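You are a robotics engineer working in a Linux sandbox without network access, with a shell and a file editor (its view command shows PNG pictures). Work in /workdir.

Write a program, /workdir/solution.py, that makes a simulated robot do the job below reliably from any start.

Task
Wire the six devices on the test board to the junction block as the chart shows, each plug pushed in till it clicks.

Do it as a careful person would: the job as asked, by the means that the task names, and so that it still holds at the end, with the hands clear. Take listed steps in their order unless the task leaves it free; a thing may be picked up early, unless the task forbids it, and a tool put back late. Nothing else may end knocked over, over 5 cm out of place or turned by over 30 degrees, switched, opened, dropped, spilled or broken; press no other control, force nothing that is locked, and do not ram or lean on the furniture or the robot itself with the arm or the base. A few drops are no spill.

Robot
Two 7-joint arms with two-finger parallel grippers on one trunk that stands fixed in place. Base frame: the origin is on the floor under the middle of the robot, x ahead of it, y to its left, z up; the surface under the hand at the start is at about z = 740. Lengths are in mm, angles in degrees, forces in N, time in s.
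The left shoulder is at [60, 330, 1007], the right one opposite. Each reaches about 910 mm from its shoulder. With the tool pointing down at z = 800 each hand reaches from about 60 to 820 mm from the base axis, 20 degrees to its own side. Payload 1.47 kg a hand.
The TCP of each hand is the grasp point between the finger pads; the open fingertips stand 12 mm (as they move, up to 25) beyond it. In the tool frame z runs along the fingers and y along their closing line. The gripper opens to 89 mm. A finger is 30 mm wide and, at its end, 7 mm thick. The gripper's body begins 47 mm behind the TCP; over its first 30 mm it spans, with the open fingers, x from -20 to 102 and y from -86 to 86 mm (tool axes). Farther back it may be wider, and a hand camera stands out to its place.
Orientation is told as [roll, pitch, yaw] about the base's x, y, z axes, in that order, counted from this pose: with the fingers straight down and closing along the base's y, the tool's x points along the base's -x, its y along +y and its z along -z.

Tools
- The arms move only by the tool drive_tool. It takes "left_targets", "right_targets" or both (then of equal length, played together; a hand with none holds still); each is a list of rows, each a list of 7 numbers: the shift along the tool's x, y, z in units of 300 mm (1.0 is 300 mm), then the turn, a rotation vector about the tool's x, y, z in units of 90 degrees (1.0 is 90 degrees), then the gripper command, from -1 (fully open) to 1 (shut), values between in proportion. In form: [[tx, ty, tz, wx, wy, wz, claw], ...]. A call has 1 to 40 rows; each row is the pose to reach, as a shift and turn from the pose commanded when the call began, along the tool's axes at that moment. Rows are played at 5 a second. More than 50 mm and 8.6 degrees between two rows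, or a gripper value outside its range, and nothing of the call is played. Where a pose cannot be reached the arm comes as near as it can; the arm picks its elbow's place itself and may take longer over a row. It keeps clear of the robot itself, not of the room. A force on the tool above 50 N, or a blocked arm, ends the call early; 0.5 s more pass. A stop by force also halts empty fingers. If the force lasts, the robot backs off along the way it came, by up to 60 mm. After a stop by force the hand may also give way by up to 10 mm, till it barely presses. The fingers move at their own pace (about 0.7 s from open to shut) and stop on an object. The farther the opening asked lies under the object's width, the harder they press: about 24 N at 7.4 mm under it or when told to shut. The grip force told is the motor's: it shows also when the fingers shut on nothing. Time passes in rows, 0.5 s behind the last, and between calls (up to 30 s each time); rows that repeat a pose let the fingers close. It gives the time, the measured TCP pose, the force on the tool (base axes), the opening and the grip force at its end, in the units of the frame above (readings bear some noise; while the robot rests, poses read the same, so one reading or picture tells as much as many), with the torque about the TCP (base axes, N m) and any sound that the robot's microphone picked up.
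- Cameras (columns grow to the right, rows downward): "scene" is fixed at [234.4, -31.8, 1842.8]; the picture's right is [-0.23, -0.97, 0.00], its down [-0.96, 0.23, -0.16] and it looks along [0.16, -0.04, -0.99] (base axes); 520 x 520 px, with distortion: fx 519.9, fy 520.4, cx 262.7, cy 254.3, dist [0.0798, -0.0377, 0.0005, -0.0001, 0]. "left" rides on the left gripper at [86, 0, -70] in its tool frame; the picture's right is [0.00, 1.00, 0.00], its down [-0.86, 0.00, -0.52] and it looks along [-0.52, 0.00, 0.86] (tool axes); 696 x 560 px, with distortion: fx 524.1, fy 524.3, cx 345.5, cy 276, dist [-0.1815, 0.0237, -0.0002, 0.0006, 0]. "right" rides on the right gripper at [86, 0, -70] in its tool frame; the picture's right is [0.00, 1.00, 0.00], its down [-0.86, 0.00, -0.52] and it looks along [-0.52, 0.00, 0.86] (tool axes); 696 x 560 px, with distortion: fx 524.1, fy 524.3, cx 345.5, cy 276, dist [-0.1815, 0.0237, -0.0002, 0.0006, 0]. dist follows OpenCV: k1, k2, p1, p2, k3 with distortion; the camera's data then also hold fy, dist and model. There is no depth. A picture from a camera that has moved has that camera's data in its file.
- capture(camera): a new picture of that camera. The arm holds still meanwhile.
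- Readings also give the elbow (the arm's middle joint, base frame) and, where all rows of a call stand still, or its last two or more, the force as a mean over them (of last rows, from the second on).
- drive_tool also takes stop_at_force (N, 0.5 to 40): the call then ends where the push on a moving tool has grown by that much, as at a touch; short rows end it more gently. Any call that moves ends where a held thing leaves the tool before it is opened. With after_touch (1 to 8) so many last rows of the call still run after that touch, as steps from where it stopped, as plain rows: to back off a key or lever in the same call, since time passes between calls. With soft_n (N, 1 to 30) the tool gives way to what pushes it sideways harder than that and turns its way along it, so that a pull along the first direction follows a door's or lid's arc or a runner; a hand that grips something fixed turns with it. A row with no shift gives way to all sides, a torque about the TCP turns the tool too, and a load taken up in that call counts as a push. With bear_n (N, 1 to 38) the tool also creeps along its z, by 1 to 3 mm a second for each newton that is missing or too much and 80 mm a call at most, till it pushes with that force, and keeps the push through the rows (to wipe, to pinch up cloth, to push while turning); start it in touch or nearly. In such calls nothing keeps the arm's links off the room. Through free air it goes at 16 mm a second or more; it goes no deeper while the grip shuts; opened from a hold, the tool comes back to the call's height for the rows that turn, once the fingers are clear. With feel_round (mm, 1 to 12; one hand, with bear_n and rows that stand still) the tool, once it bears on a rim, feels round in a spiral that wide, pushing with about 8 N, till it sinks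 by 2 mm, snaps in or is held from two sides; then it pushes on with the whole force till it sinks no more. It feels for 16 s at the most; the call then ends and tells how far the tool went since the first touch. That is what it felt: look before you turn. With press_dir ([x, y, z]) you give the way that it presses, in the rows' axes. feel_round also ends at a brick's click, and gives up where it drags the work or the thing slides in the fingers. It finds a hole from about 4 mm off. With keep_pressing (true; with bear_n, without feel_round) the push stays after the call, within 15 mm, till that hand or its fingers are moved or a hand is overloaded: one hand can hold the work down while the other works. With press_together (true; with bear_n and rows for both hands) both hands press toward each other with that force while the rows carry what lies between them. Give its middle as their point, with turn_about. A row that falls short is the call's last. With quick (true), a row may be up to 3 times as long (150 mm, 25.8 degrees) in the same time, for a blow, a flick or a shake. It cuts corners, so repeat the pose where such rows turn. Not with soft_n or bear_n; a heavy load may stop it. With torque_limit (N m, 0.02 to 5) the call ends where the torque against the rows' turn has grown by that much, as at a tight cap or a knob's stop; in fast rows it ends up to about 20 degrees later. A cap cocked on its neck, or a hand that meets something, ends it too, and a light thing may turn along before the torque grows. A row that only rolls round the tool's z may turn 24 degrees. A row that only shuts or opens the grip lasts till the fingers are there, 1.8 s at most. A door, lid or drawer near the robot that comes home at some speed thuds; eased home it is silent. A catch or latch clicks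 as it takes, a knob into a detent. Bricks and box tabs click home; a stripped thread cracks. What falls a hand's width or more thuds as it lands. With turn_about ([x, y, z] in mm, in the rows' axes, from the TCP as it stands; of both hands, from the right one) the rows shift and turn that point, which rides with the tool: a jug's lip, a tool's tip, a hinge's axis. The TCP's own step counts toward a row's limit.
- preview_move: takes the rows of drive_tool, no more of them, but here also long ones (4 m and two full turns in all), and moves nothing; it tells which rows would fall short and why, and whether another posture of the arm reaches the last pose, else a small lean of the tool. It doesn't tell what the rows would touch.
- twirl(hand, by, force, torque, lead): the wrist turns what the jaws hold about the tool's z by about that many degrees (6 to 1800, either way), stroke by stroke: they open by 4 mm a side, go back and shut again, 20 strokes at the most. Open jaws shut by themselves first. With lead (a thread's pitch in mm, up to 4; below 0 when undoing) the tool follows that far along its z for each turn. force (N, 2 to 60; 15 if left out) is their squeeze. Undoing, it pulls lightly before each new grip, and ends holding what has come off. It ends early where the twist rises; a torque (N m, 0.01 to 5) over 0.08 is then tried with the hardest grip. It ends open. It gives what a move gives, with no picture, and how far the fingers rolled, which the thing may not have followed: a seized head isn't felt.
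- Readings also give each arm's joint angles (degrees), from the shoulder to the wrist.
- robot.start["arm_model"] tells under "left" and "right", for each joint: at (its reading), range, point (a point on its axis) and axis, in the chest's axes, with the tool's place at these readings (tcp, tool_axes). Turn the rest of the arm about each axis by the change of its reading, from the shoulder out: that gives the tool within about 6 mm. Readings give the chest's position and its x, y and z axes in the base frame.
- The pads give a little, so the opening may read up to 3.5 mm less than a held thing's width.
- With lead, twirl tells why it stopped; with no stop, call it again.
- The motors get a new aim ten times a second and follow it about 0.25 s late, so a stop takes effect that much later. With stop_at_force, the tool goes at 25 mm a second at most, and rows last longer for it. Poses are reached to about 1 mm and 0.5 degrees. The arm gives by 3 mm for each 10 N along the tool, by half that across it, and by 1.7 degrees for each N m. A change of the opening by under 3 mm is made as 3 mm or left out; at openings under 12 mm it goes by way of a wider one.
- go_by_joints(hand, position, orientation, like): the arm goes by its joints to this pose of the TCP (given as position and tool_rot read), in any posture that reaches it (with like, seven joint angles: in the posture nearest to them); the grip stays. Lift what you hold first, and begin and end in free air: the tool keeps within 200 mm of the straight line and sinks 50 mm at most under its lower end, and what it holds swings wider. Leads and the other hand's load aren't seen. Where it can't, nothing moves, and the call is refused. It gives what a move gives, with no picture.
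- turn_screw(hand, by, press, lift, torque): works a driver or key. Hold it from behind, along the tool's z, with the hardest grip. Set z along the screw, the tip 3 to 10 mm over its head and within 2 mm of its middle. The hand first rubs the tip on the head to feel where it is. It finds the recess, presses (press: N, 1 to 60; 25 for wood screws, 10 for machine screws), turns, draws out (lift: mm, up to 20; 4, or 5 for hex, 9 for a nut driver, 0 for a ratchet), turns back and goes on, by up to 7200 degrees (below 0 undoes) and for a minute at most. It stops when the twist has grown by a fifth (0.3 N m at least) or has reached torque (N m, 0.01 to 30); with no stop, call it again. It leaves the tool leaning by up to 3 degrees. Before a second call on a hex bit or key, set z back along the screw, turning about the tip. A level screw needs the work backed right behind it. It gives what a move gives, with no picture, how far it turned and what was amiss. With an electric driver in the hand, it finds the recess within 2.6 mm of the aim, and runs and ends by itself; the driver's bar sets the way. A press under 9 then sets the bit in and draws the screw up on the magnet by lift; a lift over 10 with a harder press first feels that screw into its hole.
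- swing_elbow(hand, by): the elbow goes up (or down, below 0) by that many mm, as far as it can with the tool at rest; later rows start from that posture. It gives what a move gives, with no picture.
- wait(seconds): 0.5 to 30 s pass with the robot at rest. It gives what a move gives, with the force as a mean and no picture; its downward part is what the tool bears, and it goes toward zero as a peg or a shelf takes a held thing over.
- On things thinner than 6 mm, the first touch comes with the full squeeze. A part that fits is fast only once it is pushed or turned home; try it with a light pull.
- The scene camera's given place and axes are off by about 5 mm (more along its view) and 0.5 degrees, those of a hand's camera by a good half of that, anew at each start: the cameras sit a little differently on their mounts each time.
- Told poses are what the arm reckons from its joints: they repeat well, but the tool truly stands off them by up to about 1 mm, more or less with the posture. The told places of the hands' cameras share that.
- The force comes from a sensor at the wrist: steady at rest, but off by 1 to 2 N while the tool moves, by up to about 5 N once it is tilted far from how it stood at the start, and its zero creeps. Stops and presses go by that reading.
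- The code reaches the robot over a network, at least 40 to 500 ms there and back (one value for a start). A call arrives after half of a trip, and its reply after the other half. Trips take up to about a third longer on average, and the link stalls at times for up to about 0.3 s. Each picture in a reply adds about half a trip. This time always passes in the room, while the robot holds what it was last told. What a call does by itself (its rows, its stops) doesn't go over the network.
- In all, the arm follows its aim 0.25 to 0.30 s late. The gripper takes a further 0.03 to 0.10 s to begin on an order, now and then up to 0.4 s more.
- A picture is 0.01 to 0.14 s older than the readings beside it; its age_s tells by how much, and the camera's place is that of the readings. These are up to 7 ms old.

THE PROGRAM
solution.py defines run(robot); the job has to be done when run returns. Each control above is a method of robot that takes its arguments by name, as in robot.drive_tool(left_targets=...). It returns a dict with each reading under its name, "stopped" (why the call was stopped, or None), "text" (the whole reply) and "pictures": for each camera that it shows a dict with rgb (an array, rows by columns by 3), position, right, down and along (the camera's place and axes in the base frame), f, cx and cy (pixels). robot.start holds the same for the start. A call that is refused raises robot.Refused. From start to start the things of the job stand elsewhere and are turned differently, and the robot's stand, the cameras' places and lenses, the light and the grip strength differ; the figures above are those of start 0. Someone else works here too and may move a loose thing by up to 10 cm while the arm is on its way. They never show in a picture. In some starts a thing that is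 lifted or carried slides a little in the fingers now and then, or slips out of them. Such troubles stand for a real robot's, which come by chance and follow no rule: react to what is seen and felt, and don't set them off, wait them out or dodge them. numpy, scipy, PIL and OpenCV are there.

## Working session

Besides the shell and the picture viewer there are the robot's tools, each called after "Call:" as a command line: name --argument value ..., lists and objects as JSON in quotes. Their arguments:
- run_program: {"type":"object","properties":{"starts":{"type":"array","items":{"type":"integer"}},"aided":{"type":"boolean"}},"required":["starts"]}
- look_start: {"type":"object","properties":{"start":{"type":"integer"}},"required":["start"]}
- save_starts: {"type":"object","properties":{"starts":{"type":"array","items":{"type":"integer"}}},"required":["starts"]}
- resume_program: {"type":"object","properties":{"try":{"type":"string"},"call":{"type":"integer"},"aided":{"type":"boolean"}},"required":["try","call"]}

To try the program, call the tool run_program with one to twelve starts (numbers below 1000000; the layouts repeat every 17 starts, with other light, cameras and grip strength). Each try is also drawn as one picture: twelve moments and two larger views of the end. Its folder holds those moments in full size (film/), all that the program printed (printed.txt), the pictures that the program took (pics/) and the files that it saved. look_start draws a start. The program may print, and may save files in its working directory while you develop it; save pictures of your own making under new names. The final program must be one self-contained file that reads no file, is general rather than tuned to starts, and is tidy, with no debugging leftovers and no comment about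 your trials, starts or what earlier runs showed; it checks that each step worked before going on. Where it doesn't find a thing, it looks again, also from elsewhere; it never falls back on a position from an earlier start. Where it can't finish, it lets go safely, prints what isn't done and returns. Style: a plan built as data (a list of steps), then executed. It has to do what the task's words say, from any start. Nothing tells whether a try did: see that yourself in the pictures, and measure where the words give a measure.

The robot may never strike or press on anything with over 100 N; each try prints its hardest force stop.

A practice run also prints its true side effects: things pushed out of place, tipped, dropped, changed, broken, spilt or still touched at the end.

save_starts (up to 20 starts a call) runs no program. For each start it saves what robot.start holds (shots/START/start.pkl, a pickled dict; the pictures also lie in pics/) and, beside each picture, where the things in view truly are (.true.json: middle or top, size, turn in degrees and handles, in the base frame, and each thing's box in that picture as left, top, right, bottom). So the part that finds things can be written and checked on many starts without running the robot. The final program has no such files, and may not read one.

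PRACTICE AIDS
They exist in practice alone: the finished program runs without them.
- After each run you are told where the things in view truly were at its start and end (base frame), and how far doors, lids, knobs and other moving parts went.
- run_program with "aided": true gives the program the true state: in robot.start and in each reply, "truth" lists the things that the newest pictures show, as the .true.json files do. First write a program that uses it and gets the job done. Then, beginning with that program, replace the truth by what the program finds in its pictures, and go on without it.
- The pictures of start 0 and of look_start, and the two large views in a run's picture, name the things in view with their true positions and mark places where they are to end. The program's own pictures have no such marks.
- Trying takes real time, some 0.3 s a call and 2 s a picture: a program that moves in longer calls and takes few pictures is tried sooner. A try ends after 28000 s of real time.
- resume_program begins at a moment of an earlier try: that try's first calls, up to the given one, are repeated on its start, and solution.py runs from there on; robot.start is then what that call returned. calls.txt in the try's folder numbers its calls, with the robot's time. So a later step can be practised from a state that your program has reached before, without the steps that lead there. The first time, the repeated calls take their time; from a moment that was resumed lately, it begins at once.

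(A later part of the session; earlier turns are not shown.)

```bash
cd /workdir; cat src/10_base.py
```

```text
"""Wire the six devices on the test board to the junction block, as the chart shows.

The hand cameras find the board, calibrate themselves on its sockets and read the chart.
Each lead is then lifted clear of the others by one plug, its other plug is laid on a free
spot (so it is certain which plug belongs to it), and both are pushed in till they click.
Lengths are in mm, angles in degrees, forces in N.
"""
from dataclasses import dataclass, replace

import cv2
import numpy as np
from scipy import ndimage
from scipy.optimize import least_squares, linear_sum_assignment, minimize
from scipy.spatial.transform import Rotation

UP = np.array([0.0, 0.0, 1.0])
TABLE_Z = 740.0
TRAVEL_Z = TABLE_Z + 190.0

# The board, from the middle of its block: ahead, to the left, and above the table.
SOCKETS = {
    "emergency stop": (-8.0, 290.0, 53.2),
    "light barrier": (-8.0, 215.0, 49.8),
    "tag scanner": (-8.0, 150.0, 54.0),
    "gate switch": (-8.0, -150.0, 46.0),
    "vacuum switch": (-8.0, -215.0, 44.3),
    "signal lamp": (-8.0, -290.0, 44.0),
    **{f"port {n}": (0.0, 119.0 - 34.0 * n, 40.0) for n in range(1, 7)},
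}
PORTS = [name for name in SOCKETS if name.startswith("port")]
HOLE_RADIUS = 4.9
PLATE_FRONT, PLATE_BACK, PLATE_END = -62.0, 88.0, 335.0

# The gripper.
FULL_OPENING = 89.0
FINGER_REACH = 25.0
FINGER_HALF_WIDTH = 15.0
FINGER_THICKNESS = 7.0
CAMERA_PLACE = np.array([86.0, 0.0, -70.0])
CAMERA_LEAN = 31.0


class Trouble(Exception):
    """A step did not work; its message tells what was seen or felt."""


# ---------------------------------------------------------------- geometry

def unit(vector):
    return np.asarray(vector, float) / np.linalg.norm(vector)


def level(azimuth):
    """The level unit vector toward an azimuth."""
    return np.array([np.cos(np.radians(azimuth)), np.sin(np.radians(azimuth)), 0.0])


def azimuth_of(vector):
    return np.degrees(np.arctan2(vector[1], vector[0]))


def wrap(angle):
    return (angle + 180.0) % 360.0 - 180.0


def tool_axes(azimuth, tilt):
    """The tool's axes with its camera toward the azimuth and its fingers raised that way by the tilt."""
    sine, cosine = np.sin(np.radians(tilt)), np.cos(np.radians(tilt))
    x, z = cosine * level(azimuth) + sine * UP, sine * level(azimuth) - cosine * UP
    return np.column_stack([x, np.cross(z, x), z])


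FINGERS_DOWN = tool_axes(180.0, 0.0)


@dataclass
class Pose:
    """A pose of the TCP. The azimuth is not wrapped, as it also tells which way the wrist is wound."""
    place: np.ndarray
    azimuth: float
    tilt: float

    @property
    def axes(self):
        return tool_axes(self.azimuth, self.tilt)

    def shifted(self, shift):
        return Pose(self.place + shift, self.azimuth, self.tilt)

    def at_height(self, z):
        return self.shifted((z - self.place[2]) * UP)

    def rows_to(self, other, speed):
        """How many rows the way to another pose takes at a speed (mm/s)."""
        return max(np.linalg.norm(other.place - self.place) / (speed / 5.0),
                   np.hypot(other.azimuth - self.azimuth, other.tilt - self.tilt) / 7.5)

    def toward(self, other, share):
        return Pose(self.place + share * (other.place - self.place),
                    self.azimuth + share * (other.azimuth - self.azimuth),
                    self.tilt + share * (other.tilt - self.tilt))


def looking_at(target, distance, azimuth=0.0, tilt=CAMERA_LEAN):
    """The pose that has the target on the hand camera's axis."""
    sight = tool_axes(azimuth, tilt - CAMERA_LEAN)[:, 2]
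    return Pose(target - distance * sight - tool_axes(azimuth, tilt) @ CAMERA_PLACE, azimuth, tilt)


@dataclass
class Board:
    """Where the middle of the block stands on the table, and how the board is turned."""
    origin: np.ndarray
    yaw: float

    @property
    def axes(self):
        return np.column_stack([level(self.yaw), level(self.yaw + 90.0), UP])

    def to_base(self, points):
        return self.origin + np.asarray(points, float) @ self.axes.T

    def from_base(self, points):
        return (points - self.origin) @ self.axes

    def spans(self, points, margin=0.0):
        """Which points lie over the board's plate, or within a margin of it."""
        ahead, left, _ = np.moveaxis(self.from_base(points), -1, 0)
        return (ahead > PLATE_FRONT - margin) & (ahead < PLATE_BACK + margin) & (np.abs(left) < PLATE_END + margin)

    def socket(self, name):
        return self.to_base(SOCKETS[name])


# ---------------------------------------------------------------- pictures

class View:
    """A picture with its camera; the mount error (shift, then turn) corrects the camera's told place."""

    def __init__(self, picture, mount_error=np.zeros(6), opening=FULL_OPENING):
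        self.rgb, self.opening = picture["rgb"], opening
        told = np.column_stack([picture["right"], picture["down"], picture["along"]])
        self.place = picture["position"] + told @ mount_error[:3]
        self.axes = told @ Rotation.from_rotvec(mount_error[3:], degrees=True).as_matrix()
        self.focus = np.array([picture["f"], picture["fy"]])
        self.centre = np.array([picture["cx"], picture["cy"]])
        self.lens = np.asarray(picture["dist"], float)

    def pixels(self, points):
        local = (points - self.place) @ self.axes
        depth = np.maximum(local[..., 2], 1e-3)
        x, y = local[..., 0] / depth, local[..., 1] / depth
        k1, k2, p1, p2, k3 = self.lens
        r2 = np.minimum(x * x + y * y, 1.5)
        radial = 1 + r2 * (k1 + r2 * (k2 + r2 * k3))
        bent = np.stack([x * radial + 2 * p1 * x * y + p2 * (r2 + 2 * x * x),
                         y * radial + 2 * p2 * x * y + p1 * (r2 + 2 * y * y)], axis=-1)
        return bent * self.focus + self.centre

    def sees(self, points, margin=2):
        pixels = self.pixels(points)
        return np.all((pixels >= margin) & (pixels < np.array(self.rgb.shape[1::-1]) - margin), axis=-1)

    def shows(self, points):
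        """Which points are in the picture and not behind the fingers."""
        right, down, along = np.moveaxis((points - self.place) @ self.axes, -1, 0)
        sine, cosine = np.sin(np.radians(CAMERA_LEAN)), np.cos(np.radians(CAMERA_LEAN))
        inward, outward = cosine * down + sine * along, cosine * along - sine * down
        reach = np.interp(self.opening, [45.0, FULL_OPENING], [FINGER_REACH, 12.0])
        to_tips = (reach + 2.0 - CAMERA_PLACE[2]) / np.maximum(outward, 1e-6)
        to_far_side = (CAMERA_PLACE[0] + FINGER_HALF_WIDTH + 5.0) / np.maximum(inward, 1e-6)
        hidden = ((to_tips * inward > CAMERA_PLACE[0] - FINGER_HALF_WIDTH - 2.0)
                  & (np.abs(right) * np.minimum(to_tips, to_far_side) > self.opening / 2 - 5.0))
        return self.sees(points) & ~hidden

    def sample(self, points, image=None):
        """The picture's values at a two-dimensional array of points."""
        pixels = np.clip(self.pixels(points), -10, 2000).astype(np.float32)
        image = self.rgb.astype(np.float32) if image is None else image
        return cv2.remap(image, pixels[..., 0], pixels[..., 1], cv2.INTER_LINEAR,
                         borderMode=cv2.BORDER_REPLICATE)


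def grid(centre, half_x, half_y, step, x_axis=level(0.0), y_axis=level(90.0)):
    """A rectangular array of points round a centre."""
    xs, ys = (np.arange(-round(half / step), round(half / step) + 1) * step for half in (half_x, half_y))
    return centre + xs[:, None, None] * x_axis + ys[None, :, None] * y_axis


def ring_response(grey, step):
    """For each pixel, how well a dark hole of a socket's size in a lighter ring is centred on it."""
    slope_x, slope_y = np.gradient(ndimage.gaussian_filter(np.log(grey + 10.0), 0.4 / step), step)
    offsets = grid(np.zeros(3), HOLE_RADIUS + 1.5, HOLE_RADIUS + 1.5, step)[..., :2].astype(np.float32)
    radius = np.linalg.norm(offsets, axis=-1) + 1e-6
    weight = np.exp(-0.5 * ((radius - HOLE_RADIUS) / max(0.3, 0.5 * step)) ** 2)
    weight /= weight.sum()
    softening = np.hypot(np.hypot(slope_x, slope_y), 0.08)
    return sum(cv2.filter2D(slope / softening, -1, weight * offsets[..., i] / radius)
               for i, slope in enumerate((slope_x, slope_y)))


def find_ring(view, expected, search):
    """The middle of the socket near an expected point, at that height; None if it does not show."""
    step, border = 0.25, 28
    if not view.sees(expected, 30):
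        return None
    points = grid(expected, search + border * step, search + border * step, step)
    response = ring_response(view.sample(points).mean(axis=-1), step)
    inner = response[border:-border, border:-border]
    i, j = np.add(np.unravel_index(inner.argmax(), inner.shape), border)
    if response[i, j] < 0.62:
        return None
    top = np.maximum(response[i - 4:i + 5, j - 4:j + 5] - 0.9 * response[i, j], 0.0)
    return np.average(points[i - 4:i + 5, j - 4:j + 5].reshape(-1, 3), axis=0, weights=top.ravel())


def find_board(views):
    """Find the block's row of six ports in views from above."""
    points = grid(np.array([570.0, 0.0, TABLE_Z + SOCKETS["port 1"][2]]), 200, 500, 1.0)
    response = np.max([ring_response(view.sample(points).mean(axis=-1), 1.0) * view.sees(points, 10)
                       for view in views], axis=0)
    response = ndimage.maximum_filter(response, 3)
    best_score, best = 0.55, None
    for yaw in np.arange(-40.0, 40.1, 1.0):
        offsets = Board(np.zeros(3), yaw).to_base([SOCKETS[port] for port in PORTS])
        scores = [np.roll(response, -np.round(offset[:2]).astype(int), axis=(0, 1)) for offset in offsets]
        score = (np.mean(scores, axis=0) + np.min(scores, axis=0)) / 2
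        spot = np.unravel_index(score.argmax(), score.shape)
        if score[spot] > best_score:
            best_score, best = score[spot], Board(np.append(points[spot][:2], TABLE_Z), yaw)
    return best


def fit_mount(pictures, board):
    """A camera's mount error and the board's place, such that all pictures agree on the sockets."""
    def unpack(values):
        return values[:6], Board(values[6:9], values[9])

    def misses(values):
        mount_error, trial = unpack(values)
        views = [View(picture, mount_error) for picture in pictures]
        pixels = [views[i].pixels(trial.socket(name)) - seen for i, name, seen in sightings]
        return np.concatenate(pixels + [mount_error / [10, 10, 10, 1, 1, 1]])

    values = np.concatenate([np.zeros(6), board.origin, [board.yaw]])
    for search in (11.0, 4.0):
        mount_error, board = unpack(values)
        sightings = []
        for i, picture in enumerate(pictures):
            view = View(picture, mount_error)
            rings = {name: find_ring(view, board.socket(name), search) for name in SOCKETS}
            sightings += [(i, name, view.pixels(ring)) for name, ring in rings.items() if ring is not None]
        if len({i for i, _, _ in sightings}) < 3:
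            raise Trouble("the sockets show in too few pictures")
        fit = least_squares(misses, values, loss="soft_l1", f_scale=0.5)
        values = fit.x
    if np.median(np.abs(fit.fun)) > 1.0:
        raise Trouble("the pictures disagree on the sockets")
    return unpack(values)
```

```bash
cd /workdir; cat src/20_plugs.py src/25_map.py
```

```text
# ---------------------------------------------------------------- plugs on the table

PLUG_RADIUS = 7.5
PLUG_HALF_LENGTH = 25.0
# A plug from its boot to its nose: distance from its middle, and radius there.
PLUG_OUTLINE = np.array([(-26.0, 3.2), (-18.0, 4.5), (-15.5, 7.5), (16.0, 7.5), (16.1, 4.5), (25.0, 4.5)])
# The rims round it: distance from its middle, radius, and 1 where the side toward the nose is the lighter one.
PLUG_RIMS = np.array([(-26.0, 3.3, -1.0), (-15.5, 7.7, -1.0), (2.5, 7.5, 1.0), (16.0, 7.7, -1.0)])
PLUG_Z = TABLE_Z + PLUG_RADIUS


@dataclass(eq=False)
class Plug:
    """A plug lying on the table; its nose points toward the azimuth."""
    middle: np.ndarray
    azimuth: float
    colour: str
    score: float = 0.0

    def overlaps(self, other):
        return np.linalg.norm(self.middle - other.middle) < 12.0

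    def gap_to(self, other):
        """How differently two plugs lie; two degrees count as a mm."""
        return np.linalg.norm(self.middle - other.middle) + abs(wrap(self.azimuth - other.azimuth)) / 2


class TableView:
    """What a view shows of the blue table: how far each pixel is covered, and how dark it is."""

    def __init__(self, view):
        self.view = view
        self.rgb = cv2.GaussianBlur(view.rgb.astype(np.float32), (0, 0), 0.9)
        light = self.rgb.mean(axis=-1) + 1.0
        blue = (self.rgb[..., 2] - self.rgb[..., 0]) / (3.0 * light)
        counts, edges = np.histogram(blue, np.arange(-0.05, 0.25, 0.004))
        counts = ndimage.gaussian_filter1d(counts / blue.size, 1.5)
        peaks = np.flatnonzero((counts == ndimage.maximum_filter1d(counts, 11)) & (counts > 0.012))
        mat_blue = edges[peaks[-1]] + 0.002 if len(peaks) else 1.0
        lack = mat_blue - 0.012 - blue
        full_lack = np.maximum(0.8 * ndimage.maximum_filter(lack, 5) - 0.04, 0.06)
        self.cover = np.clip(lack / full_lack, 0.0, 1.0).astype(np.float32)
        mat = (self.cover < 0.3).astype(np.float32)
        mat_light = cv2.blur(light * mat, (121, 121)) / (cv2.blur(mat, (121, 121)) + 1e-3)
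        self.dark = np.clip((1.0 - light / (mat_light + 1.0)) / 0.35, -1.0, 1.0).astype(np.float32)

    def covered(self, points):
        return self.view.sample(points, self.cover)

    def beyond_outline(self, along, across, middle, azimuth):
        """How far points of the plug's plane lie outside its outline as the camera sees it."""
        sight = middle - self.view.place
        lean_along, lean_across = (sight @ level(azimuth + turn) / sight[2] for turn in (0.0, 90.0))
        across = np.abs(across) / np.hypot(1.0, lean_across)
        beyond = np.inf
        for share in (-0.9, -0.5, 0.0, 0.5, 0.9):
            place = along - share * lean_along * np.interp(along, *PLUG_OUTLINE.T)
            side = across - np.interp(place, *PLUG_OUTLINE.T) * np.sqrt(1.0 - share ** 2)
            shoulder = np.minimum(place - 16.0, across - 4.5)
            beyond = np.minimum(beyond, np.max([side, place - PLUG_HALF_LENGTH,
                                                np.where(place > 16.0, shoulder, side)], axis=0))
        return beyond

    def fit_plug(self, middle, azimuth):
        """The plug that best explains the picture near a guess; None if it is no plug."""
        along, across = grid(np.zeros(3), 30, 14, 0.7).transpose(2, 0, 1)[:2]
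        beyond = self.beyond_outline(along, across, middle, azimuth)
        edge = -np.tanh(beyond / 0.8) * (np.abs(beyond) < 3.0) * (along > -24.0)

        def laid(values):
            return grid(middle + [values[0], values[1], 0.0], 30, 14, 0.7,
                        level(azimuth + 3.0 * values[2]), level(azimuth + 3.0 * values[2] + 90.0))

        best = minimize(lambda values: -np.sum(edge * self.covered(laid(values))), np.zeros(3),
                        method="Nelder-Mead", options={"initial_simplex": 1.5 * np.eye(4, 3), "xatol": 0.1,
                                                       "fatol": 1.0, "maxfev": 120}).x
        points = laid(best)
        if not self.view.shows(points[beyond < 1.0]).all():
            return None
        cover, dark = self.covered(points), self.view.sample(points, self.dark)
        inside, round_it = beyond < -1.5, (beyond > 1.5) & (beyond < 4.0) & (along > -24.0)
        nose, body = inside & (along > 19.0), inside & (along > -14.0) & (along < 0.0)
        score = cover[inside].mean() - cover[round_it].mean()
        if (score < 0.45 or cover[body].mean() < 0.6 or cover[nose].mean() < 0.4
                or dark[nose].mean() < max(0.3, dark[body].mean() + 0.2)):
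            return None
        red, green, blue = np.median(self.view.sample(points, self.rgb)[body], axis=0)
        colour = "yellow" if blue < 0.35 * (red + green) else "grey"
        return Plug(middle + [best[0], best[1], 0.0], wrap(azimuth + 3.0 * best[2]), colour, score)

    def plugs(self, board, centre, half_x, half_y):
        """The plugs in a rectangle of the table, off the board."""
        step = 1.5
        points = grid(np.append(centre[:2], PLUG_Z), half_x + 30, half_y + 30, step)
        cover, dark = self.covered(points), self.view.sample(points, self.dark)
        offsets, azimuths, scores = grid(np.zeros(3), 33, 33, step), np.arange(-180.0, 180.0, 10.0), []
        for azimuth in azimuths:
            along, across = offsets @ level(azimuth), np.abs(offsets @ level(azimuth + 90.0))
            beyond = np.maximum(across - np.interp(along, *PLUG_OUTLINE.T), along - PLUG_HALF_LENGTH)
            inside, round_it = (beyond < -1.0) & (along > -24.0), (beyond > 2.0) & (beyond < 5.0) & (along > -24.0)
            nose, body = inside & (along > 17.0), inside & (along < 0.0)
            shape, shade = inside / inside.sum() - round_it / round_it.sum(), nose / nose.sum() - body / body.sum()
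            scores.append(cv2.filter2D(cover, -1, shape) + 0.2 * cv2.filter2D(dark * cover, -1, shade))
        score = np.max(scores, axis=0) * (self.view.shows(points) & ~board.spans(points, 5.0))
        turn = np.argmax(scores, axis=0)
        found = []
        for i, j in np.argwhere((score == ndimage.maximum_filter(score, 7)) & (score > 0.5)):
            plug = self.fit_plug(points[i, j], azimuths[turn[i, j]])
            if plug is not None and not board.spans(plug.middle, 5.0):
                found.append(plug)
        return distinct(found)


def distinct(plugs):
    """Of sightings of one plug, keep the best."""
    kept = []
    for plug in sorted(plugs, key=lambda plug: -plug.score):
        if not any(plug.overlaps(other) for other in kept):
            kept.append(plug)
    return kept


class TableMap:
    """What the pictures so far tell of the table: where loose plugs lie, and where it is bare."""
    STEP = 2.0

    def __init__(self, board):
        self.board = board
        self.points = grid(np.array([board.origin[0] - 100.0, board.origin[1], TABLE_Z + 2.0]), 320, 760, self.STEP)
        self.bare = np.zeros(self.points.shape[:2], bool)
        self.plugs = []

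    def update(self, view):
        """Take in a view, and tell the plugs that it shows."""
        table, shown = TableView(view), view.shows(self.points)
        if not shown.any():
            return []
        self.bare[shown] = table.covered(self.points)[shown] < 0.45
        low, high = self.points[shown].min(axis=0), self.points[shown].max(axis=0)
        found = table.plugs(self.board, (low + high) / 2, *(high - low)[:2] / 2)
        unseen = [plug for plug in self.plugs if not view.shows(grid(plug.middle, 35, 35, 35)).all()
                  and not any(plug.overlaps(other) for other in found)]
        self.plugs = unseen + found
        return found

    def lookup(self, values, points, order=1):
        """The values of an array over the map at some points; zero off the map."""
        places = np.moveaxis((points - self.points[0, 0])[..., :2] / self.STEP, -1, 0)
        return ndimage.map_coordinates(np.float32(values), places, order=order)

    def clearance(self, lifted=None):
        """How far each point of the map is from anything but bare table, once a plug's lead is lifted."""
        bare = self.bare
        if lifted is not None:
            wide = ndimage.binary_dilation(ndimage.binary_opening(~bare, np.ones((17, 17))), iterations=2)
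            leads, _ = ndimage.label(ndimage.binary_dilation(~bare & ~wide), np.ones((3, 3)))
            own, *others = (self.lookup(leads, plug.middle[None], 0)[0] for plug in (lifted, *self.plugs))
            if own and others.count(own) <= 2:
                bare = bare | (leads == own)
        return ndimage.distance_transform_edt(bare) * self.STEP

    def crowding(self, plug):
        """The share of the fingers' room on both sides of a plug that is not bare."""
        strips = [grid(plug.middle + side * 18.0 * level(plug.azimuth + 90.0) - 2.0 * level(plug.azimuth),
                       20, 4, 2.0, level(plug.azimuth), level(plug.azimuth + 90.0)) for side in (-1.0, 1.0)]
        return 1.0 - self.lookup(self.bare, np.array(strips)).mean()
```

```bash
cd /workdir; cat src/30_chart.py src/40_hand.py
```

```text
# ---------------------------------------------------------------- the chart

CHART_WIDTH, CHART_HEIGHT, CHART_LEAN = 420.0, 297.0, 30.0
# Each row of the chart begins with a patch in its device's colour; here as shares of the paper's light.
DEVICE_COLOURS = {
    "emergency stop": (0.97, 0.88, 0.35),
    "light barrier": (0.38, 0.52, 0.85),
    "tag scanner": (0.48, 0.5, 0.5),
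    "gate switch": (0.83, 0.37, 0.37),
    "vacuum switch": (1.0, 1.0, 1.0),
    "signal lamp": (0.32, 0.32, 0.34),
}
DIGITS = [
    ".###. .###. .###. ..##. ##### .###.",
    "####. ##.## ##.## ..##. ##... ##.##",
    "..##. ...## ...## .###. ####. ##...",
    "..##. ..##. ..##. .#.#. ##.## #####",
    "..##. .##.. ...## ##.#. ...## ##.##",
    "..##. ##... ##.## ##### ##.## ##.##",
    "..##. ##### .###. ...#. .###. .###.",
]


@dataclass
class Link:
    """One row of the chart."""
    device: str
    colour: str
    port: str

    @property
    def side(self):
        """1 for a device on the left of the block, -1 for one on its right."""
        return np.sign(SOCKETS[self.device][1])


def find_chart(view, board):
    """The middle of the chart's foot on the table, and the way that its back faces."""
    step = 2.0
    points = grid(board.to_base([PLATE_BACK + 140.0, 0.0, 2.0]), 130, 560, step)
    cover = (TableView(view).covered(points) - 0.5) * view.shows(points)
    offsets = grid(np.zeros(3), 130, 250, step)
    best_score, best = 0.6, None
    for facing in np.arange(-35.0, 35.1, 1.0):
        behind, aside = offsets @ level(facing), np.abs(offsets @ level(facing + 90.0)) - CHART_WIDTH / 2
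        paper = (behind > 0.0) & (behind < 10.0) & (aside < 0.0)
        before = (behind < 0.0) & (behind > -10.0) & (aside < 0.0)
        ends = (behind > 2.0) & (behind < 10.0) & (np.abs(aside) < 20.0)
        kernel = paper / paper.sum() - before / before.sum() - 0.5 * np.sign(aside) * ends / ends.sum()
        score = cv2.filter2D(cover, -1, kernel, borderType=cv2.BORDER_CONSTANT)
        spot = np.unravel_index(score.argmax(), score.shape)
        if score[spot] > best_score:
            best_score, best = score[spot], (points[spot], facing)
    if best is None:
        raise Trouble("the chart is not in view")
    return best


def likeness_to_digits(ink):
    """How much a patch of ink looks like each of the digits 1 to 6."""
    def standard(patch):
        patch = cv2.GaussianBlur(cv2.resize(np.float32(patch), (15, 28), interpolation=cv2.INTER_AREA), (0, 0), 1.5)
        return unit((patch - patch.mean()).ravel())

    shapes = np.array([[list(word) for word in line.split()] for line in DIGITS]).swapaxes(0, 1) == "#"
    return [standard(ink) @ standard(shape[:, shape.any(axis=0)]) for shape in shapes]


def read_chart(view, foot, facing):
    """The chart's rows: the patch tells the device, the bar the lead's colour and the digit the port."""
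    rise = tool_axes(facing, 180.0 - CHART_LEAN)[:, 2]
    points = grid(foot + rise * CHART_HEIGHT / 2, CHART_HEIGHT / 2, CHART_WIDTH / 2 + 20.0, 1.0,
                  -rise, level(facing - 90.0))
    face = view.sample(points)
    paper = cv2.blur(cv2.morphologyEx(cv2.blur(face, (3, 3)), cv2.MORPH_CLOSE, np.ones((45, 45))), (15, 15))
    face = face / (paper + 1.0)
    labels, _ = ndimage.label(face.mean(axis=-1) < 0.6)
    boxes = [(rows, columns) for rows, columns in ndimage.find_objects(labels)
             if 22 < rows.stop - rows.start < 38 and 6 < columns.stop - columns.start < 25
             and rows.start > 45 and columns.start > 360 and view.shows(points[rows, columns]).all()]
    if len(boxes) != len(PORTS):
        raise Trouble("the chart's port numbers are not all legible")
    patches, colours = [], []
    for rows, columns in boxes:
        row, column = (rows.start + rows.stop) // 2, (columns.start + columns.stop) // 2
        patch = np.s_[row - 6:row + 7, column - 352:column - 339]
        if not view.shows(points[patch]).all():
            raise Trouble("the chart's devices are not all in view")
        patches.append(np.median(face[patch], axis=(0, 1)))
        red, green, blue = np.median(face[row + 2:row + 17, column - 130:column - 40], axis=1).T
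        colours.append("yellow" if np.max((red + green) / 2 - blue) > 0.25 else "grey")
    unlike = np.linalg.norm(np.array(patches)[:, None] - np.array(list(DEVICE_COLOURS.values())), axis=-1)
    likeness = np.array([likeness_to_digits(face[box].mean(axis=-1) < 0.6) for box in boxes])
    devices, ports = linear_sum_assignment(unlike)[1], likeness.argmax(axis=1)
    if len(set(ports)) < len(PORTS) or unlike[np.arange(len(boxes)), devices].max() > 0.35:
        raise Trouble("the chart's rows make no sense")
    return [Link(list(DEVICE_COLOURS)[device], colour, PORTS[port])
            for device, colour, port in zip(devices, colours, ports)]


# ---------------------------------------------------------------- the arms

class ArmModel:
    """An arm's kinematics, to foresee its postures and choose those that keep clear of the joints' ends."""

    def __init__(self, model, chest):
        self.rest = np.radians(model["at"])
        self.limits = np.radians(model["range"]).T
        self.points = np.array(model["point"]) + chest
        self.axes = np.array([unit(axis) for axis in model["axis"]])
        self.tcp = np.array(model["tcp"]) + chest
        self.tool = Rotation.from_matrix(np.transpose(model["tool_axes"])).as_matrix()
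        self.shoulder = self.points[0]

    def forward(self, joints):
        """The joints' places and axes, the TCP and the tool's axes."""
        turns = Rotation.from_rotvec(self.axes * (joints - self.rest)[:, None]).as_matrix()
        turn, shift, points, axes = np.eye(3), np.zeros(3), [], []
        for point, axis, own_turn in zip(self.points, self.axes, turns):
            points.append(turn @ point + shift)
            axes.append(turn @ axis)
            shift = shift + turn @ (point - own_turn @ point)
            turn = turn @ own_turn
        return np.array(points), np.array(axes), turn @ self.tcp + shift, turn @ self.tool

    def step(self, joints, aim, wish=np.zeros(7)):
        """The least change of the joints that takes the tool toward an aim, apart from a wished change."""
        points, axes, tcp, tool = self.forward(joints)
        jacobian = np.hstack([np.cross(axes, tcp - points) / 1000, axes]).T
        miss = np.append((aim.place - tcp) / 1000, Rotation.from_matrix(aim.axes @ tool.T).as_rotvec())
        change = jacobian.T @ np.linalg.solve(jacobian @ jacobian.T + 1e-4 * np.eye(6), miss - jacobian @ wish)
        return np.clip(joints + change + wish, *self.limits)

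    def ease(self, joints, aim):
        """About how many degrees are left till a joint's end, or till the elbow or wrist comes low."""
        points, _, tcp, _ = self.forward(joints)
        return min(np.degrees(np.min(np.abs(joints - self.limits))), (points[3, 2] - TABLE_Z - 200.0) / 4.0,
                   (points[5, 2] - TABLE_Z - 80.0) / 3.0, 40.0 - 5.0 * np.linalg.norm(aim.place - tcp))

    def ease_along(self, joints, poses):
        """The least ease on a path; the arm follows it with the least change of its joints."""
        least = self.ease(joints, poses[0])
        for start, end in zip(poses, poses[1:]):
            for share in np.linspace(0.0, 1.0, 2 + int(start.rows_to(end, 200.0)))[1:]:
                aim = start.toward(end, share)
                joints = self.step(self.step(joints, aim), aim)
                least = min(least, self.ease(joints, aim))
                if least <= 0.0:
                    return least
        return least

    def posture(self, pose, swivel):
        """Joint angles for a pose, with the wrist unwound and the elbow swivelled outward by an angle."""
        joints = np.radians([0.0, 40.0, 0.0, 90.0, 0.0, 50.0, 0.0])
        first = Pose(self.forward(joints)[2], 0.0, 0.0)
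        for share in np.clip(np.linspace(-0.3, 1.2, 32), 0.0, 1.0):
            wish = 0.4 * (np.radians(swivel) - joints[2]) * np.eye(7)[2]
            joints = self.step(joints, first.toward(pose, share), wish)
        return self.step(joints, pose)

    def best_posture(self, poses):
        """The posture to begin a path in, and the least ease that it leads to."""
        best, most = None, -np.inf
        for swivel in (0.0, 45.0, -30.0, 70.0, 90.0, 110.0, 130.0):
            joints = self.posture(poses[0], swivel)
            ease = min(self.ease_along(joints, poses), 20.0)
            if ease > most + 2.0:
                best, most = joints, ease
            if most >= 18.0:
                break
        return best, most


class Hand:
    """One arm with its gripper and camera."""

    def __init__(self, robot, side):
        self.robot, self.side = robot, side
        self.outward = 1.0 if side == "left" else -1.0
        self.arm = ArmModel(robot.start["arm_model"][side], np.array(robot.start["chest position"]))
        self.reply = robot.start
        self.mount_error = np.zeros(6)
        self.board = None
        self.opening = FULL_OPENING
        self.sounds = ""
        self.pose = Pose(self.place, 0.0, 0.0)
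        self.resume_from_readings()

    def reading(self, name):
        return np.array(self.reply[f"{self.side}_{name}"])

    @property
    def place(self):
        return self.reading("position")

    @property
    def force(self):
        return self.reading("ft_force")

    @property
    def width(self):
        return float(self.reading("width"))

    @property
    def holds(self):
        return self.opening == 0.0 and self.width > 3.0

    @property
    def axes(self):
        return Rotation.from_euler("xyz", self.reading("tool_rot"), degrees=True).as_matrix() @ FINGERS_DOWN

    def resume_from_readings(self):
        """Take the measured pose as the commanded one, as the robot does after a stop."""
        axes = self.aimed_axes = self.axes
        azimuth = self.pose.azimuth + wrap(azimuth_of(axes[:, 1]) + 90.0 - self.pose.azimuth)
        self.pose = Pose(self.place, azimuth, np.degrees(np.arctan2(axes[2, 0], -axes[2, 2])))

    def heading(self, point):
        return azimuth_of(point - self.arm.shoulder)

    def play(self, poses, **options):
        """Play poses as rows; True if all of them were played."""
        claw = 1.0 - 2.0 * self.opening / FULL_OPENING
        for first in range(0, len(poses), 40):
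            part, back = poses[first:first + 40], self.aimed_axes.T
            rows = [[*(back @ (pose.place - self.pose.place) / 300.0),
                     *(Rotation.from_matrix(back @ pose.axes).as_rotvec(degrees=True) / 90.0), claw]
                    for pose in part]
            self.reply = self.robot.drive_tool(**{f"{self.side}_targets": np.array(rows).tolist()}, **options)
            self.pose, self.aimed_axes = part[-1], part[-1].axes
            self.sounds += "".join(line for line in self.reply["text"].splitlines() if line.startswith("heard"))
            if self.reply["stopped"] or "out of reach" in self.reply["text"]:
                self.resume_from_readings()
                return False
        return True

    def path(self, waypoints, speed, ramp=3):
        """Rows through the waypoints at no more than this speed (mm/s), which builds up over some rows."""
        corners = [self.pose, *waypoints]
        lengths = [max(start.rows_to(end, speed), 1e-3) for start, end in zip(corners, waypoints)]
        ends = np.cumsum([0.0, *lengths])
        count = int(np.ceil(ends[-1] + ramp - 1.0)) if ends[-1] > 0.5 else 1
        pace = np.minimum(np.minimum(np.arange(1, count + 1), np.arange(count, 0, -1)), ramp)
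        rows = []
        for along in np.cumsum(pace) / pace.sum() * ends[-1]:
            leg = min(np.searchsorted(ends, along) - 1, len(lengths) - 1)
            rows.append(corners[leg].toward(corners[leg + 1], (along - ends[leg]) / lengths[leg]))
        return rows

    def move(self, *waypoints, speed=220.0, ramp=3, opening=None, settle=0):
        """Go through the waypoints and rest for some rows; it is a Trouble not to arrive."""
        if opening is not None:
            self.opening = opening
        if not self.play(self.path(waypoints, speed, ramp) + [waypoints[-1]] * settle):
            raise Trouble(f"the {self.side} hand did not arrive ({self.reply['stopped'] or 'out of reach'})")

    def touch(self, goal, force=3.0):
        """Creep toward the goal; True if something is met on the way."""
        return not self.play(self.path([goal], 11.0, 1), stop_at_force=force)

    def grip(self, opening):
        """Set the fingers and tell the opening that they came to."""
        self.opening = opening
        self.play([self.pose])
        return self.width

    def swing(self, pose, joints):
        """Go through free air by the joints; False if the arm finds no way."""
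        orientation = Rotation.from_matrix(pose.axes @ FINGERS_DOWN.T).as_euler("xyz", degrees=True)
        try:
            self.reply = self.robot.go_by_joints(hand=self.side, position=pose.place.tolist(),
                                                 orientation=orientation.tolist(), like=np.degrees(joints).tolist())
        except self.robot.Refused:
            return False
        self.pose = pose
        self.resume_from_readings()
        return True

    def swing_to(self, pose, *ahead):
        """Go to a pose, into a posture that suits the poses ahead; if need be, by way of a plain pose."""
        joints, _ = self.arm.best_posture([pose, *ahead])
        if not self.swing(pose, joints):
            plain = Pose(np.array([420.0, self.outward * 330.0, TABLE_Z + 330.0]), 0.0, 0.0)
            self.swing(plain, self.arm.posture(plain, 0.0))
            if not self.swing(pose, joints):
                self.move(pose)

    def prepare(self, *ahead):
        """Change the posture where the present one would not do for the poses ahead."""
        path = [self.pose, *ahead]
        ease = self.arm.ease_along(np.radians(self.reading("joint angles")), path)
        if ease < 12.0:
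            joints, most = self.arm.best_posture(path)
            if most > ease + 3.0:
                self.swing(self.pose, joints)

    def rise(self):
        if self.place[2] < TRAVEL_Z - 10.0:
            self.move(self.pose.at_height(TRAVEL_Z))

    def park(self):
        rest = Pose(np.array([380.0, self.outward * 540.0, TABLE_Z + 330.0]), self.outward * 20.0, CAMERA_LEAN)
        if np.linalg.norm(self.place - rest.place) > 20.0:
            self.rise()
            self.swing_to(rest)

    def picture(self):
        return self.robot.capture(camera=self.side)["pictures"][self.side]

    def look(self):
        return View(self.picture(), self.mount_error, self.width)
```

```bash
cd /workdir; cat src/45_ways.py
```

```text
# ---------------------------------------------------------------- grips and ways

# The fingers take a plug at a slant, with the camera on the side of its cable. Raising the
# fingers by a right angle then stands the plug on its nose, and the wrist stays clear of the table.
PICK_TILT, PLUG_IN_TILT, CARRY_TILT = -20.0, 70.0, 50.0
NOSE_IN_TOOL = np.array([-26.9, 0.0, 33.1])
GRIP_OPENING, RELEASE_OPENING = 28.0, 22.0
SEAT_DEPTH = 10.0
# At this height a lead's second plug hangs clear of the table, so far ahead of the TCP.
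HANGING_Z, HANGING_AHEAD = TABLE_Z + 460.0, 70.0
# It touches down when the TCP is so high, so far from the socket, and is drawn to the tail's distance.
TAUT_HEIGHT, LANDING_DISTANCE, TAIL_DISTANCE = 420.0, 280.0, 240.0
# How far from its socket the free plug of a lead can be taken without a pull.
SLACK_DISTANCE = 290.0
# Speeding up over one period of the hanging lead keeps it from swinging.
SWING_ROWS = 6
# The lower rim of the camera and of the gripper's body, in the tool's axes.
GRIPPER_RIM = np.array([(x, y, -47.0) for x, half in ((102.0, 25.0), (60.0, 25.0), (20.0, 60.0), (-20.0, 60.0))
                        for y in (-half, 0.0, half)])


@dataclass
class Grip:
    """A way to take a lying plug: the tool's tilt and turn from the plug's azimuth, and the fingers' height."""
    hand: Hand
    tilt: float = PICK_TILT
    turn: float = 180.0
    height: float = 0.6

    def pose(self, plug):
        """The fingers round the plug's body, with their lowest corner just on the table."""
        heading = self.hand.heading(plug.middle)
        azimuth = heading + wrap(plug.azimuth + self.turn - heading)
        sine, cosine = np.sin(np.radians(abs(self.tilt))), np.cos(np.radians(self.tilt))
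        to_axis = FINGER_REACH - (PLUG_RADIUS - FINGER_HALF_WIDTH * sine) / cosine
        return Pose(plug.middle - 3.7 * level(plug.azimuth) - to_axis * tool_axes(azimuth, self.tilt)[:, 2],
                    azimuth, self.tilt)

    def way(self, plug):
        pose = self.pose(plug)
        return [pose.shifted(130.0 * UP), pose, pose.shifted(100.0 * UP)]

    def close_look(self, plug):
        heading = self.hand.heading(plug.middle)
        azimuth = heading + np.clip(self.pose(plug).azimuth - heading, -130.0, 130.0)
        return looking_at(plug.middle, 280.0, azimuth, 20.0)

    def hits(self, plug, margin=0.0):
        """Whether the gripper would meet the devices or the plugs in them."""
        pose = self.pose(plug)
        ahead, left, up = self.hand.board.from_base(pose.place + GRIPPER_RIM @ pose.axes.T).T
        return np.any((ahead > -40.0 - margin) & (ahead < PLATE_BACK + margin)
                      & (np.abs(left) < PLATE_END + margin) & (up < 100.0))


@dataclass
class Hold:
    """How a plug sits in the fingers: its shift toward the wrist and along the tool's y, and its pitch."""
    inward: float = 0.0
    aside: float = 0.0
    pitch: float = 0.0

    @property
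    def tilt(self):
        """The tool's tilt that stands the plug upright."""
        return PLUG_IN_TILT - self.pitch

    @property
    def axes(self):
        """In the tool's axes: toward the wrist, aside, and toward the plug's nose."""
        return tool_axes(0.0, self.tilt).T * [-1.0, -1.0, -1.0]

    @property
    def nose(self):
        pivot = NOSE_IN_TOOL - 32.0 * Hold().axes[:, 2]
        return pivot + self.axes @ [self.inward, self.aside, 32.0]

    def nose_at(self, place, azimuth, lean=0.0):
        """The pose that has the plug's nose at a place, and the plug upright but for a lean."""
        return Pose(place - tool_axes(azimuth, self.tilt - lean) @ self.nose, azimuth, self.tilt - lean)


def see_hold(hand, view):
    """Measure how the plug sits in the fingers, by the rims round it."""
    light = np.log(cv2.GaussianBlur(view.rgb.astype(np.float32).mean(axis=-1), (0, 0), 0.8) + 10.0)
    angles = np.radians(np.linspace(-70.0, 70.0, 15))
    along, radius, lighter = PLUG_RIMS.T[..., None]
    place, axes = hand.place, hand.axes

    def misfit(values):
        hold = Hold(*values)
        sides = []
        for step in (-0.4, 0.4):
            rims = np.stack([(radius + step) * np.cos(angles), (radius + step) * np.sin(angles),
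                             along - PLUG_HALF_LENGTH + 0.0 * angles], axis=-1)
            sides.append(view.sample(place + (hold.nose + rims @ hold.axes.T) @ axes.T, light))
        return -np.mean(np.tanh(lighter * (sides[1] - sides[0]) / 0.15))

    first = min(((inward, aside, pitch) for inward in np.arange(-5.0, 5.1, 0.5) for aside in (-1.2, 0.0, 1.2)
                 for pitch in np.arange(-16.0, 16.1, 2.0)), key=misfit)
    fit = minimize(misfit, first, method="Nelder-Mead", options={"initial_simplex": first + 0.5 * np.eye(4, 3)})
    log("HOLD", fit.x.round(1), round(float(fit.fun), 2))
    if fit.fun > -0.25:
        raise Trouble("the plug has moved in the fingers")
    return Hold(*fit.x)


def way_in(hand, socket):
    """Poses of approach, hover, seat and retreat; the tool is turned outward to ease the wrist."""
    azimuth = hand.board.yaw + hand.outward * (20.0 if socket in PORTS else 30.0)
    mouth, hold = hand.board.socket(socket), Hold()
    seat = hold.nose_at(mouth - SEAT_DEPTH * UP, azimuth)
    back = seat.shifted(-28.0 * seat.axes[:, 2])
    return [hold.nose_at(mouth + 100.0 * UP, azimuth, PLUG_IN_TILT - CARRY_TILT),
            hold.nose_at(mouth + 30.0 * UP, azimuth), seat, back, Pose(back.place + 120.0 * UP, azimuth, CARRY_TILT)]


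def hanging_over(spot, azimuth):
    return Pose(spot - HANGING_AHEAD * level(azimuth), azimuth, CARRY_TILT).at_height(HANGING_Z)


def way_up(hand, place):
    """The pose that lifts a lead from a place till it hangs free, clear of the board."""
    ahead, left, _ = hand.board.from_base(place)
    spot = hand.board.to_base([np.clip(ahead, -190.0, -130.0), left, 0.0])
    return replace(hanging_over(spot, hand.heading(spot) + hand.outward * 30.0), tilt=CAMERA_LEAN)


def way_to_lay(hand, socket, direction):
    """Poses that land the hanging plug and go on to the socket along an arc, so that the cable stays taut."""
    approach = way_in(hand, socket)[0]
    over = hanging_over(hand.board.socket(socket) + LANDING_DISTANCE * level(direction), approach.azimuth)
    shares = np.array([0.1, 0.4, 0.7, 0.9, 1.0])
    heights = TABLE_Z + np.hypot(TAUT_HEIGHT * np.sqrt(1.0 - shares ** 2), (approach.place[2] - TABLE_Z) * shares)
    return [over] + [over.toward(approach, share).at_height(z) for share, z in zip(shares, heights)]


# ---------------------------------------------------------------- handling a plug

# The steps of pushing a plug home: the force, and how far the hand leans ahead to free a plug that sticks.
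PUSHES = ((7.0, 0.0), (12.0, 0.0), (16.0, 0.0), (19.0, 0.0), (20.5, 0.0), (20.5, 1.5), (20.5, -1.5),
          (21.0, 3.0), (21.0, -3.0), (24.0, 0.0), (27.0, 0.0), (30.0, 0.0))


def shut_on_plug(hand, leeway):
    if not -2.0 < hand.grip(0.0) - 2 * PLUG_RADIUS < leeway:
        hand.grip(GRIP_OPENING)
        raise Trouble("the fingers did not close on a plug")


def take(grip, plug):
    """Feel for the table beside a plug, shut the fingers and lift it."""
    hand, pose = grip.hand, grip.pose(plug)
    above, _, lifted = grip.way(plug)
    hand.move(above, pose.shifted(22.0 * UP), opening=GRIP_OPENING)
    if not hand.touch(pose.shifted(-4.0 * UP)) or hand.place[2] > pose.place[2] + grip.height + 2.0:
        raise Trouble("the fingers did not come down on the table")
    hand.play([hand.pose.at_height(max(hand.pose.place[2] + 0.6, pose.place[2] + grip.height - 1.0))])
    shut_on_plug(hand, 2.0 + grip.height)
    hand.move(lifted)


def set_down(grip, plug):
    """Lay the held plug on the table like the given one, and let go."""
    hand, pose = grip.hand, grip.pose(plug)
    hand.move(pose.at_height(hand.place[2]), pose.shifted(25.0 * UP), speed=150.0)
    hand.touch(pose.shifted(-4.0 * UP))
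    hand.play([hand.pose.shifted(1.0 * UP)])
    hand.grip(GRIP_OPENING)
    hand.rise()


def push_home(hand, hold, mouth):
    """Push the held plug into the socket under it; True if it clicks.

    The arm gives way along the tool's x and in its tilt, so the push is built up against both, in steps.
    Each step also yields to the sideways force, and keeps the fingers over the socket.
    """
    azimuth = hand.pose.azimuth
    ahead, aside, stiff = level(azimuth), level(azimuth + 90.0), tool_axes(azimuth, hold.tilt)[:, 0]

    def nose():
        return hand.place + hand.axes @ hold.nose

    def press(push, lean):
        force = hand.force - free
        aim[:] += (0.7 * ((mouth - nose()) @ ahead + lean) * ahead + 0.3 * (force @ aside) * aside
                   - 0.8 * (push - force[2]) * stiff)
        hand.play([hold.nose_at(aim, azimuth, 0.08 * push)] * 3)

    aim = mouth + 5.0 * UP
    for _ in range(4):
        hand.move(hold.nose_at(aim, azimuth), speed=60.0, settle=2)
        miss = (mouth - nose()) * [1.0, 1.0, 0.0]
        if np.linalg.norm(miss) < 0.45:
            break
        aim += 0.8 * miss
    free, hand.sounds = hand.force, ""
    aim -= 8.0 * UP
    hand.move(hold.nose_at(aim, azimuth), speed=15.0)
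    depths = []
    for push, lean in PUSHES:
        press(push, lean)
        depths.append(mouth[2] - nose()[2])
        log("PUSH", push, lean, (np.array([ahead, aside, UP]) @ (nose() - mouth)).round(1), (np.array([ahead, aside, UP]) @ (hand.force - free)).round(1))
        on_the_rim = len(depths) == 3 and depths[2] - depths[0] < 1.0
        if "snap" in hand.sounds or on_the_rim:
            break
    press(4.0, 0.0)
    return "snap" in hand.sounds


def plug_in(hand, socket):
    """Bring the held plug over a socket, aim it by sight, push it home and let go."""
    approach, hover, seat, back, away = way_in(hand, socket)
    hand.move(approach, speed=150.0)
    hand.prepare(hover, seat, back, away)
    for ahead in (0.0, 0.0, -2.0, 2.0):
        hand.move(hover, speed=120.0, settle=2)
        view = hand.look()
        hold, ring = see_hold(hand, view), find_ring(view, hand.board.socket(socket), 3.0)
        log("RING", socket, None if ring is None else (ring - hand.board.socket(socket)).round(1))
        mouth = hand.board.socket(socket) if ring is None else ring
        if push_home(hand, hold, mouth + ahead * np.sign(hold.inward) * -level(seat.azimuth)):
            hand.grip(RELEASE_OPENING)
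            hand.move(hand.pose.shifted(back.place - seat.place), away, speed=150.0)
            return
        hand.move(hand.pose.shifted(18.0 * UP), speed=40.0)
    raise Trouble(f"the plug did not click into the {socket}")


def unplug(hand, socket):
    """Take the plug in a socket and draw it out; the hand begins at the end of its way in."""
    approach, hover, seat, back, _ = way_in(hand, socket)
    hand.move(back, speed=120.0, opening=RELEASE_OPENING + 2.0, settle=2)
    if hand.touch(seat, 6.0):
        hand.move(back, speed=60.0)
        raise Trouble(f"the fingers do not get round the plug in the {socket}")
    shut_on_plug(hand, 2.5)
    hand.move(seat.shifted(12.0 * seat.axes[:, 0]), hover, speed=25.0)
    hand.move(approach)
```

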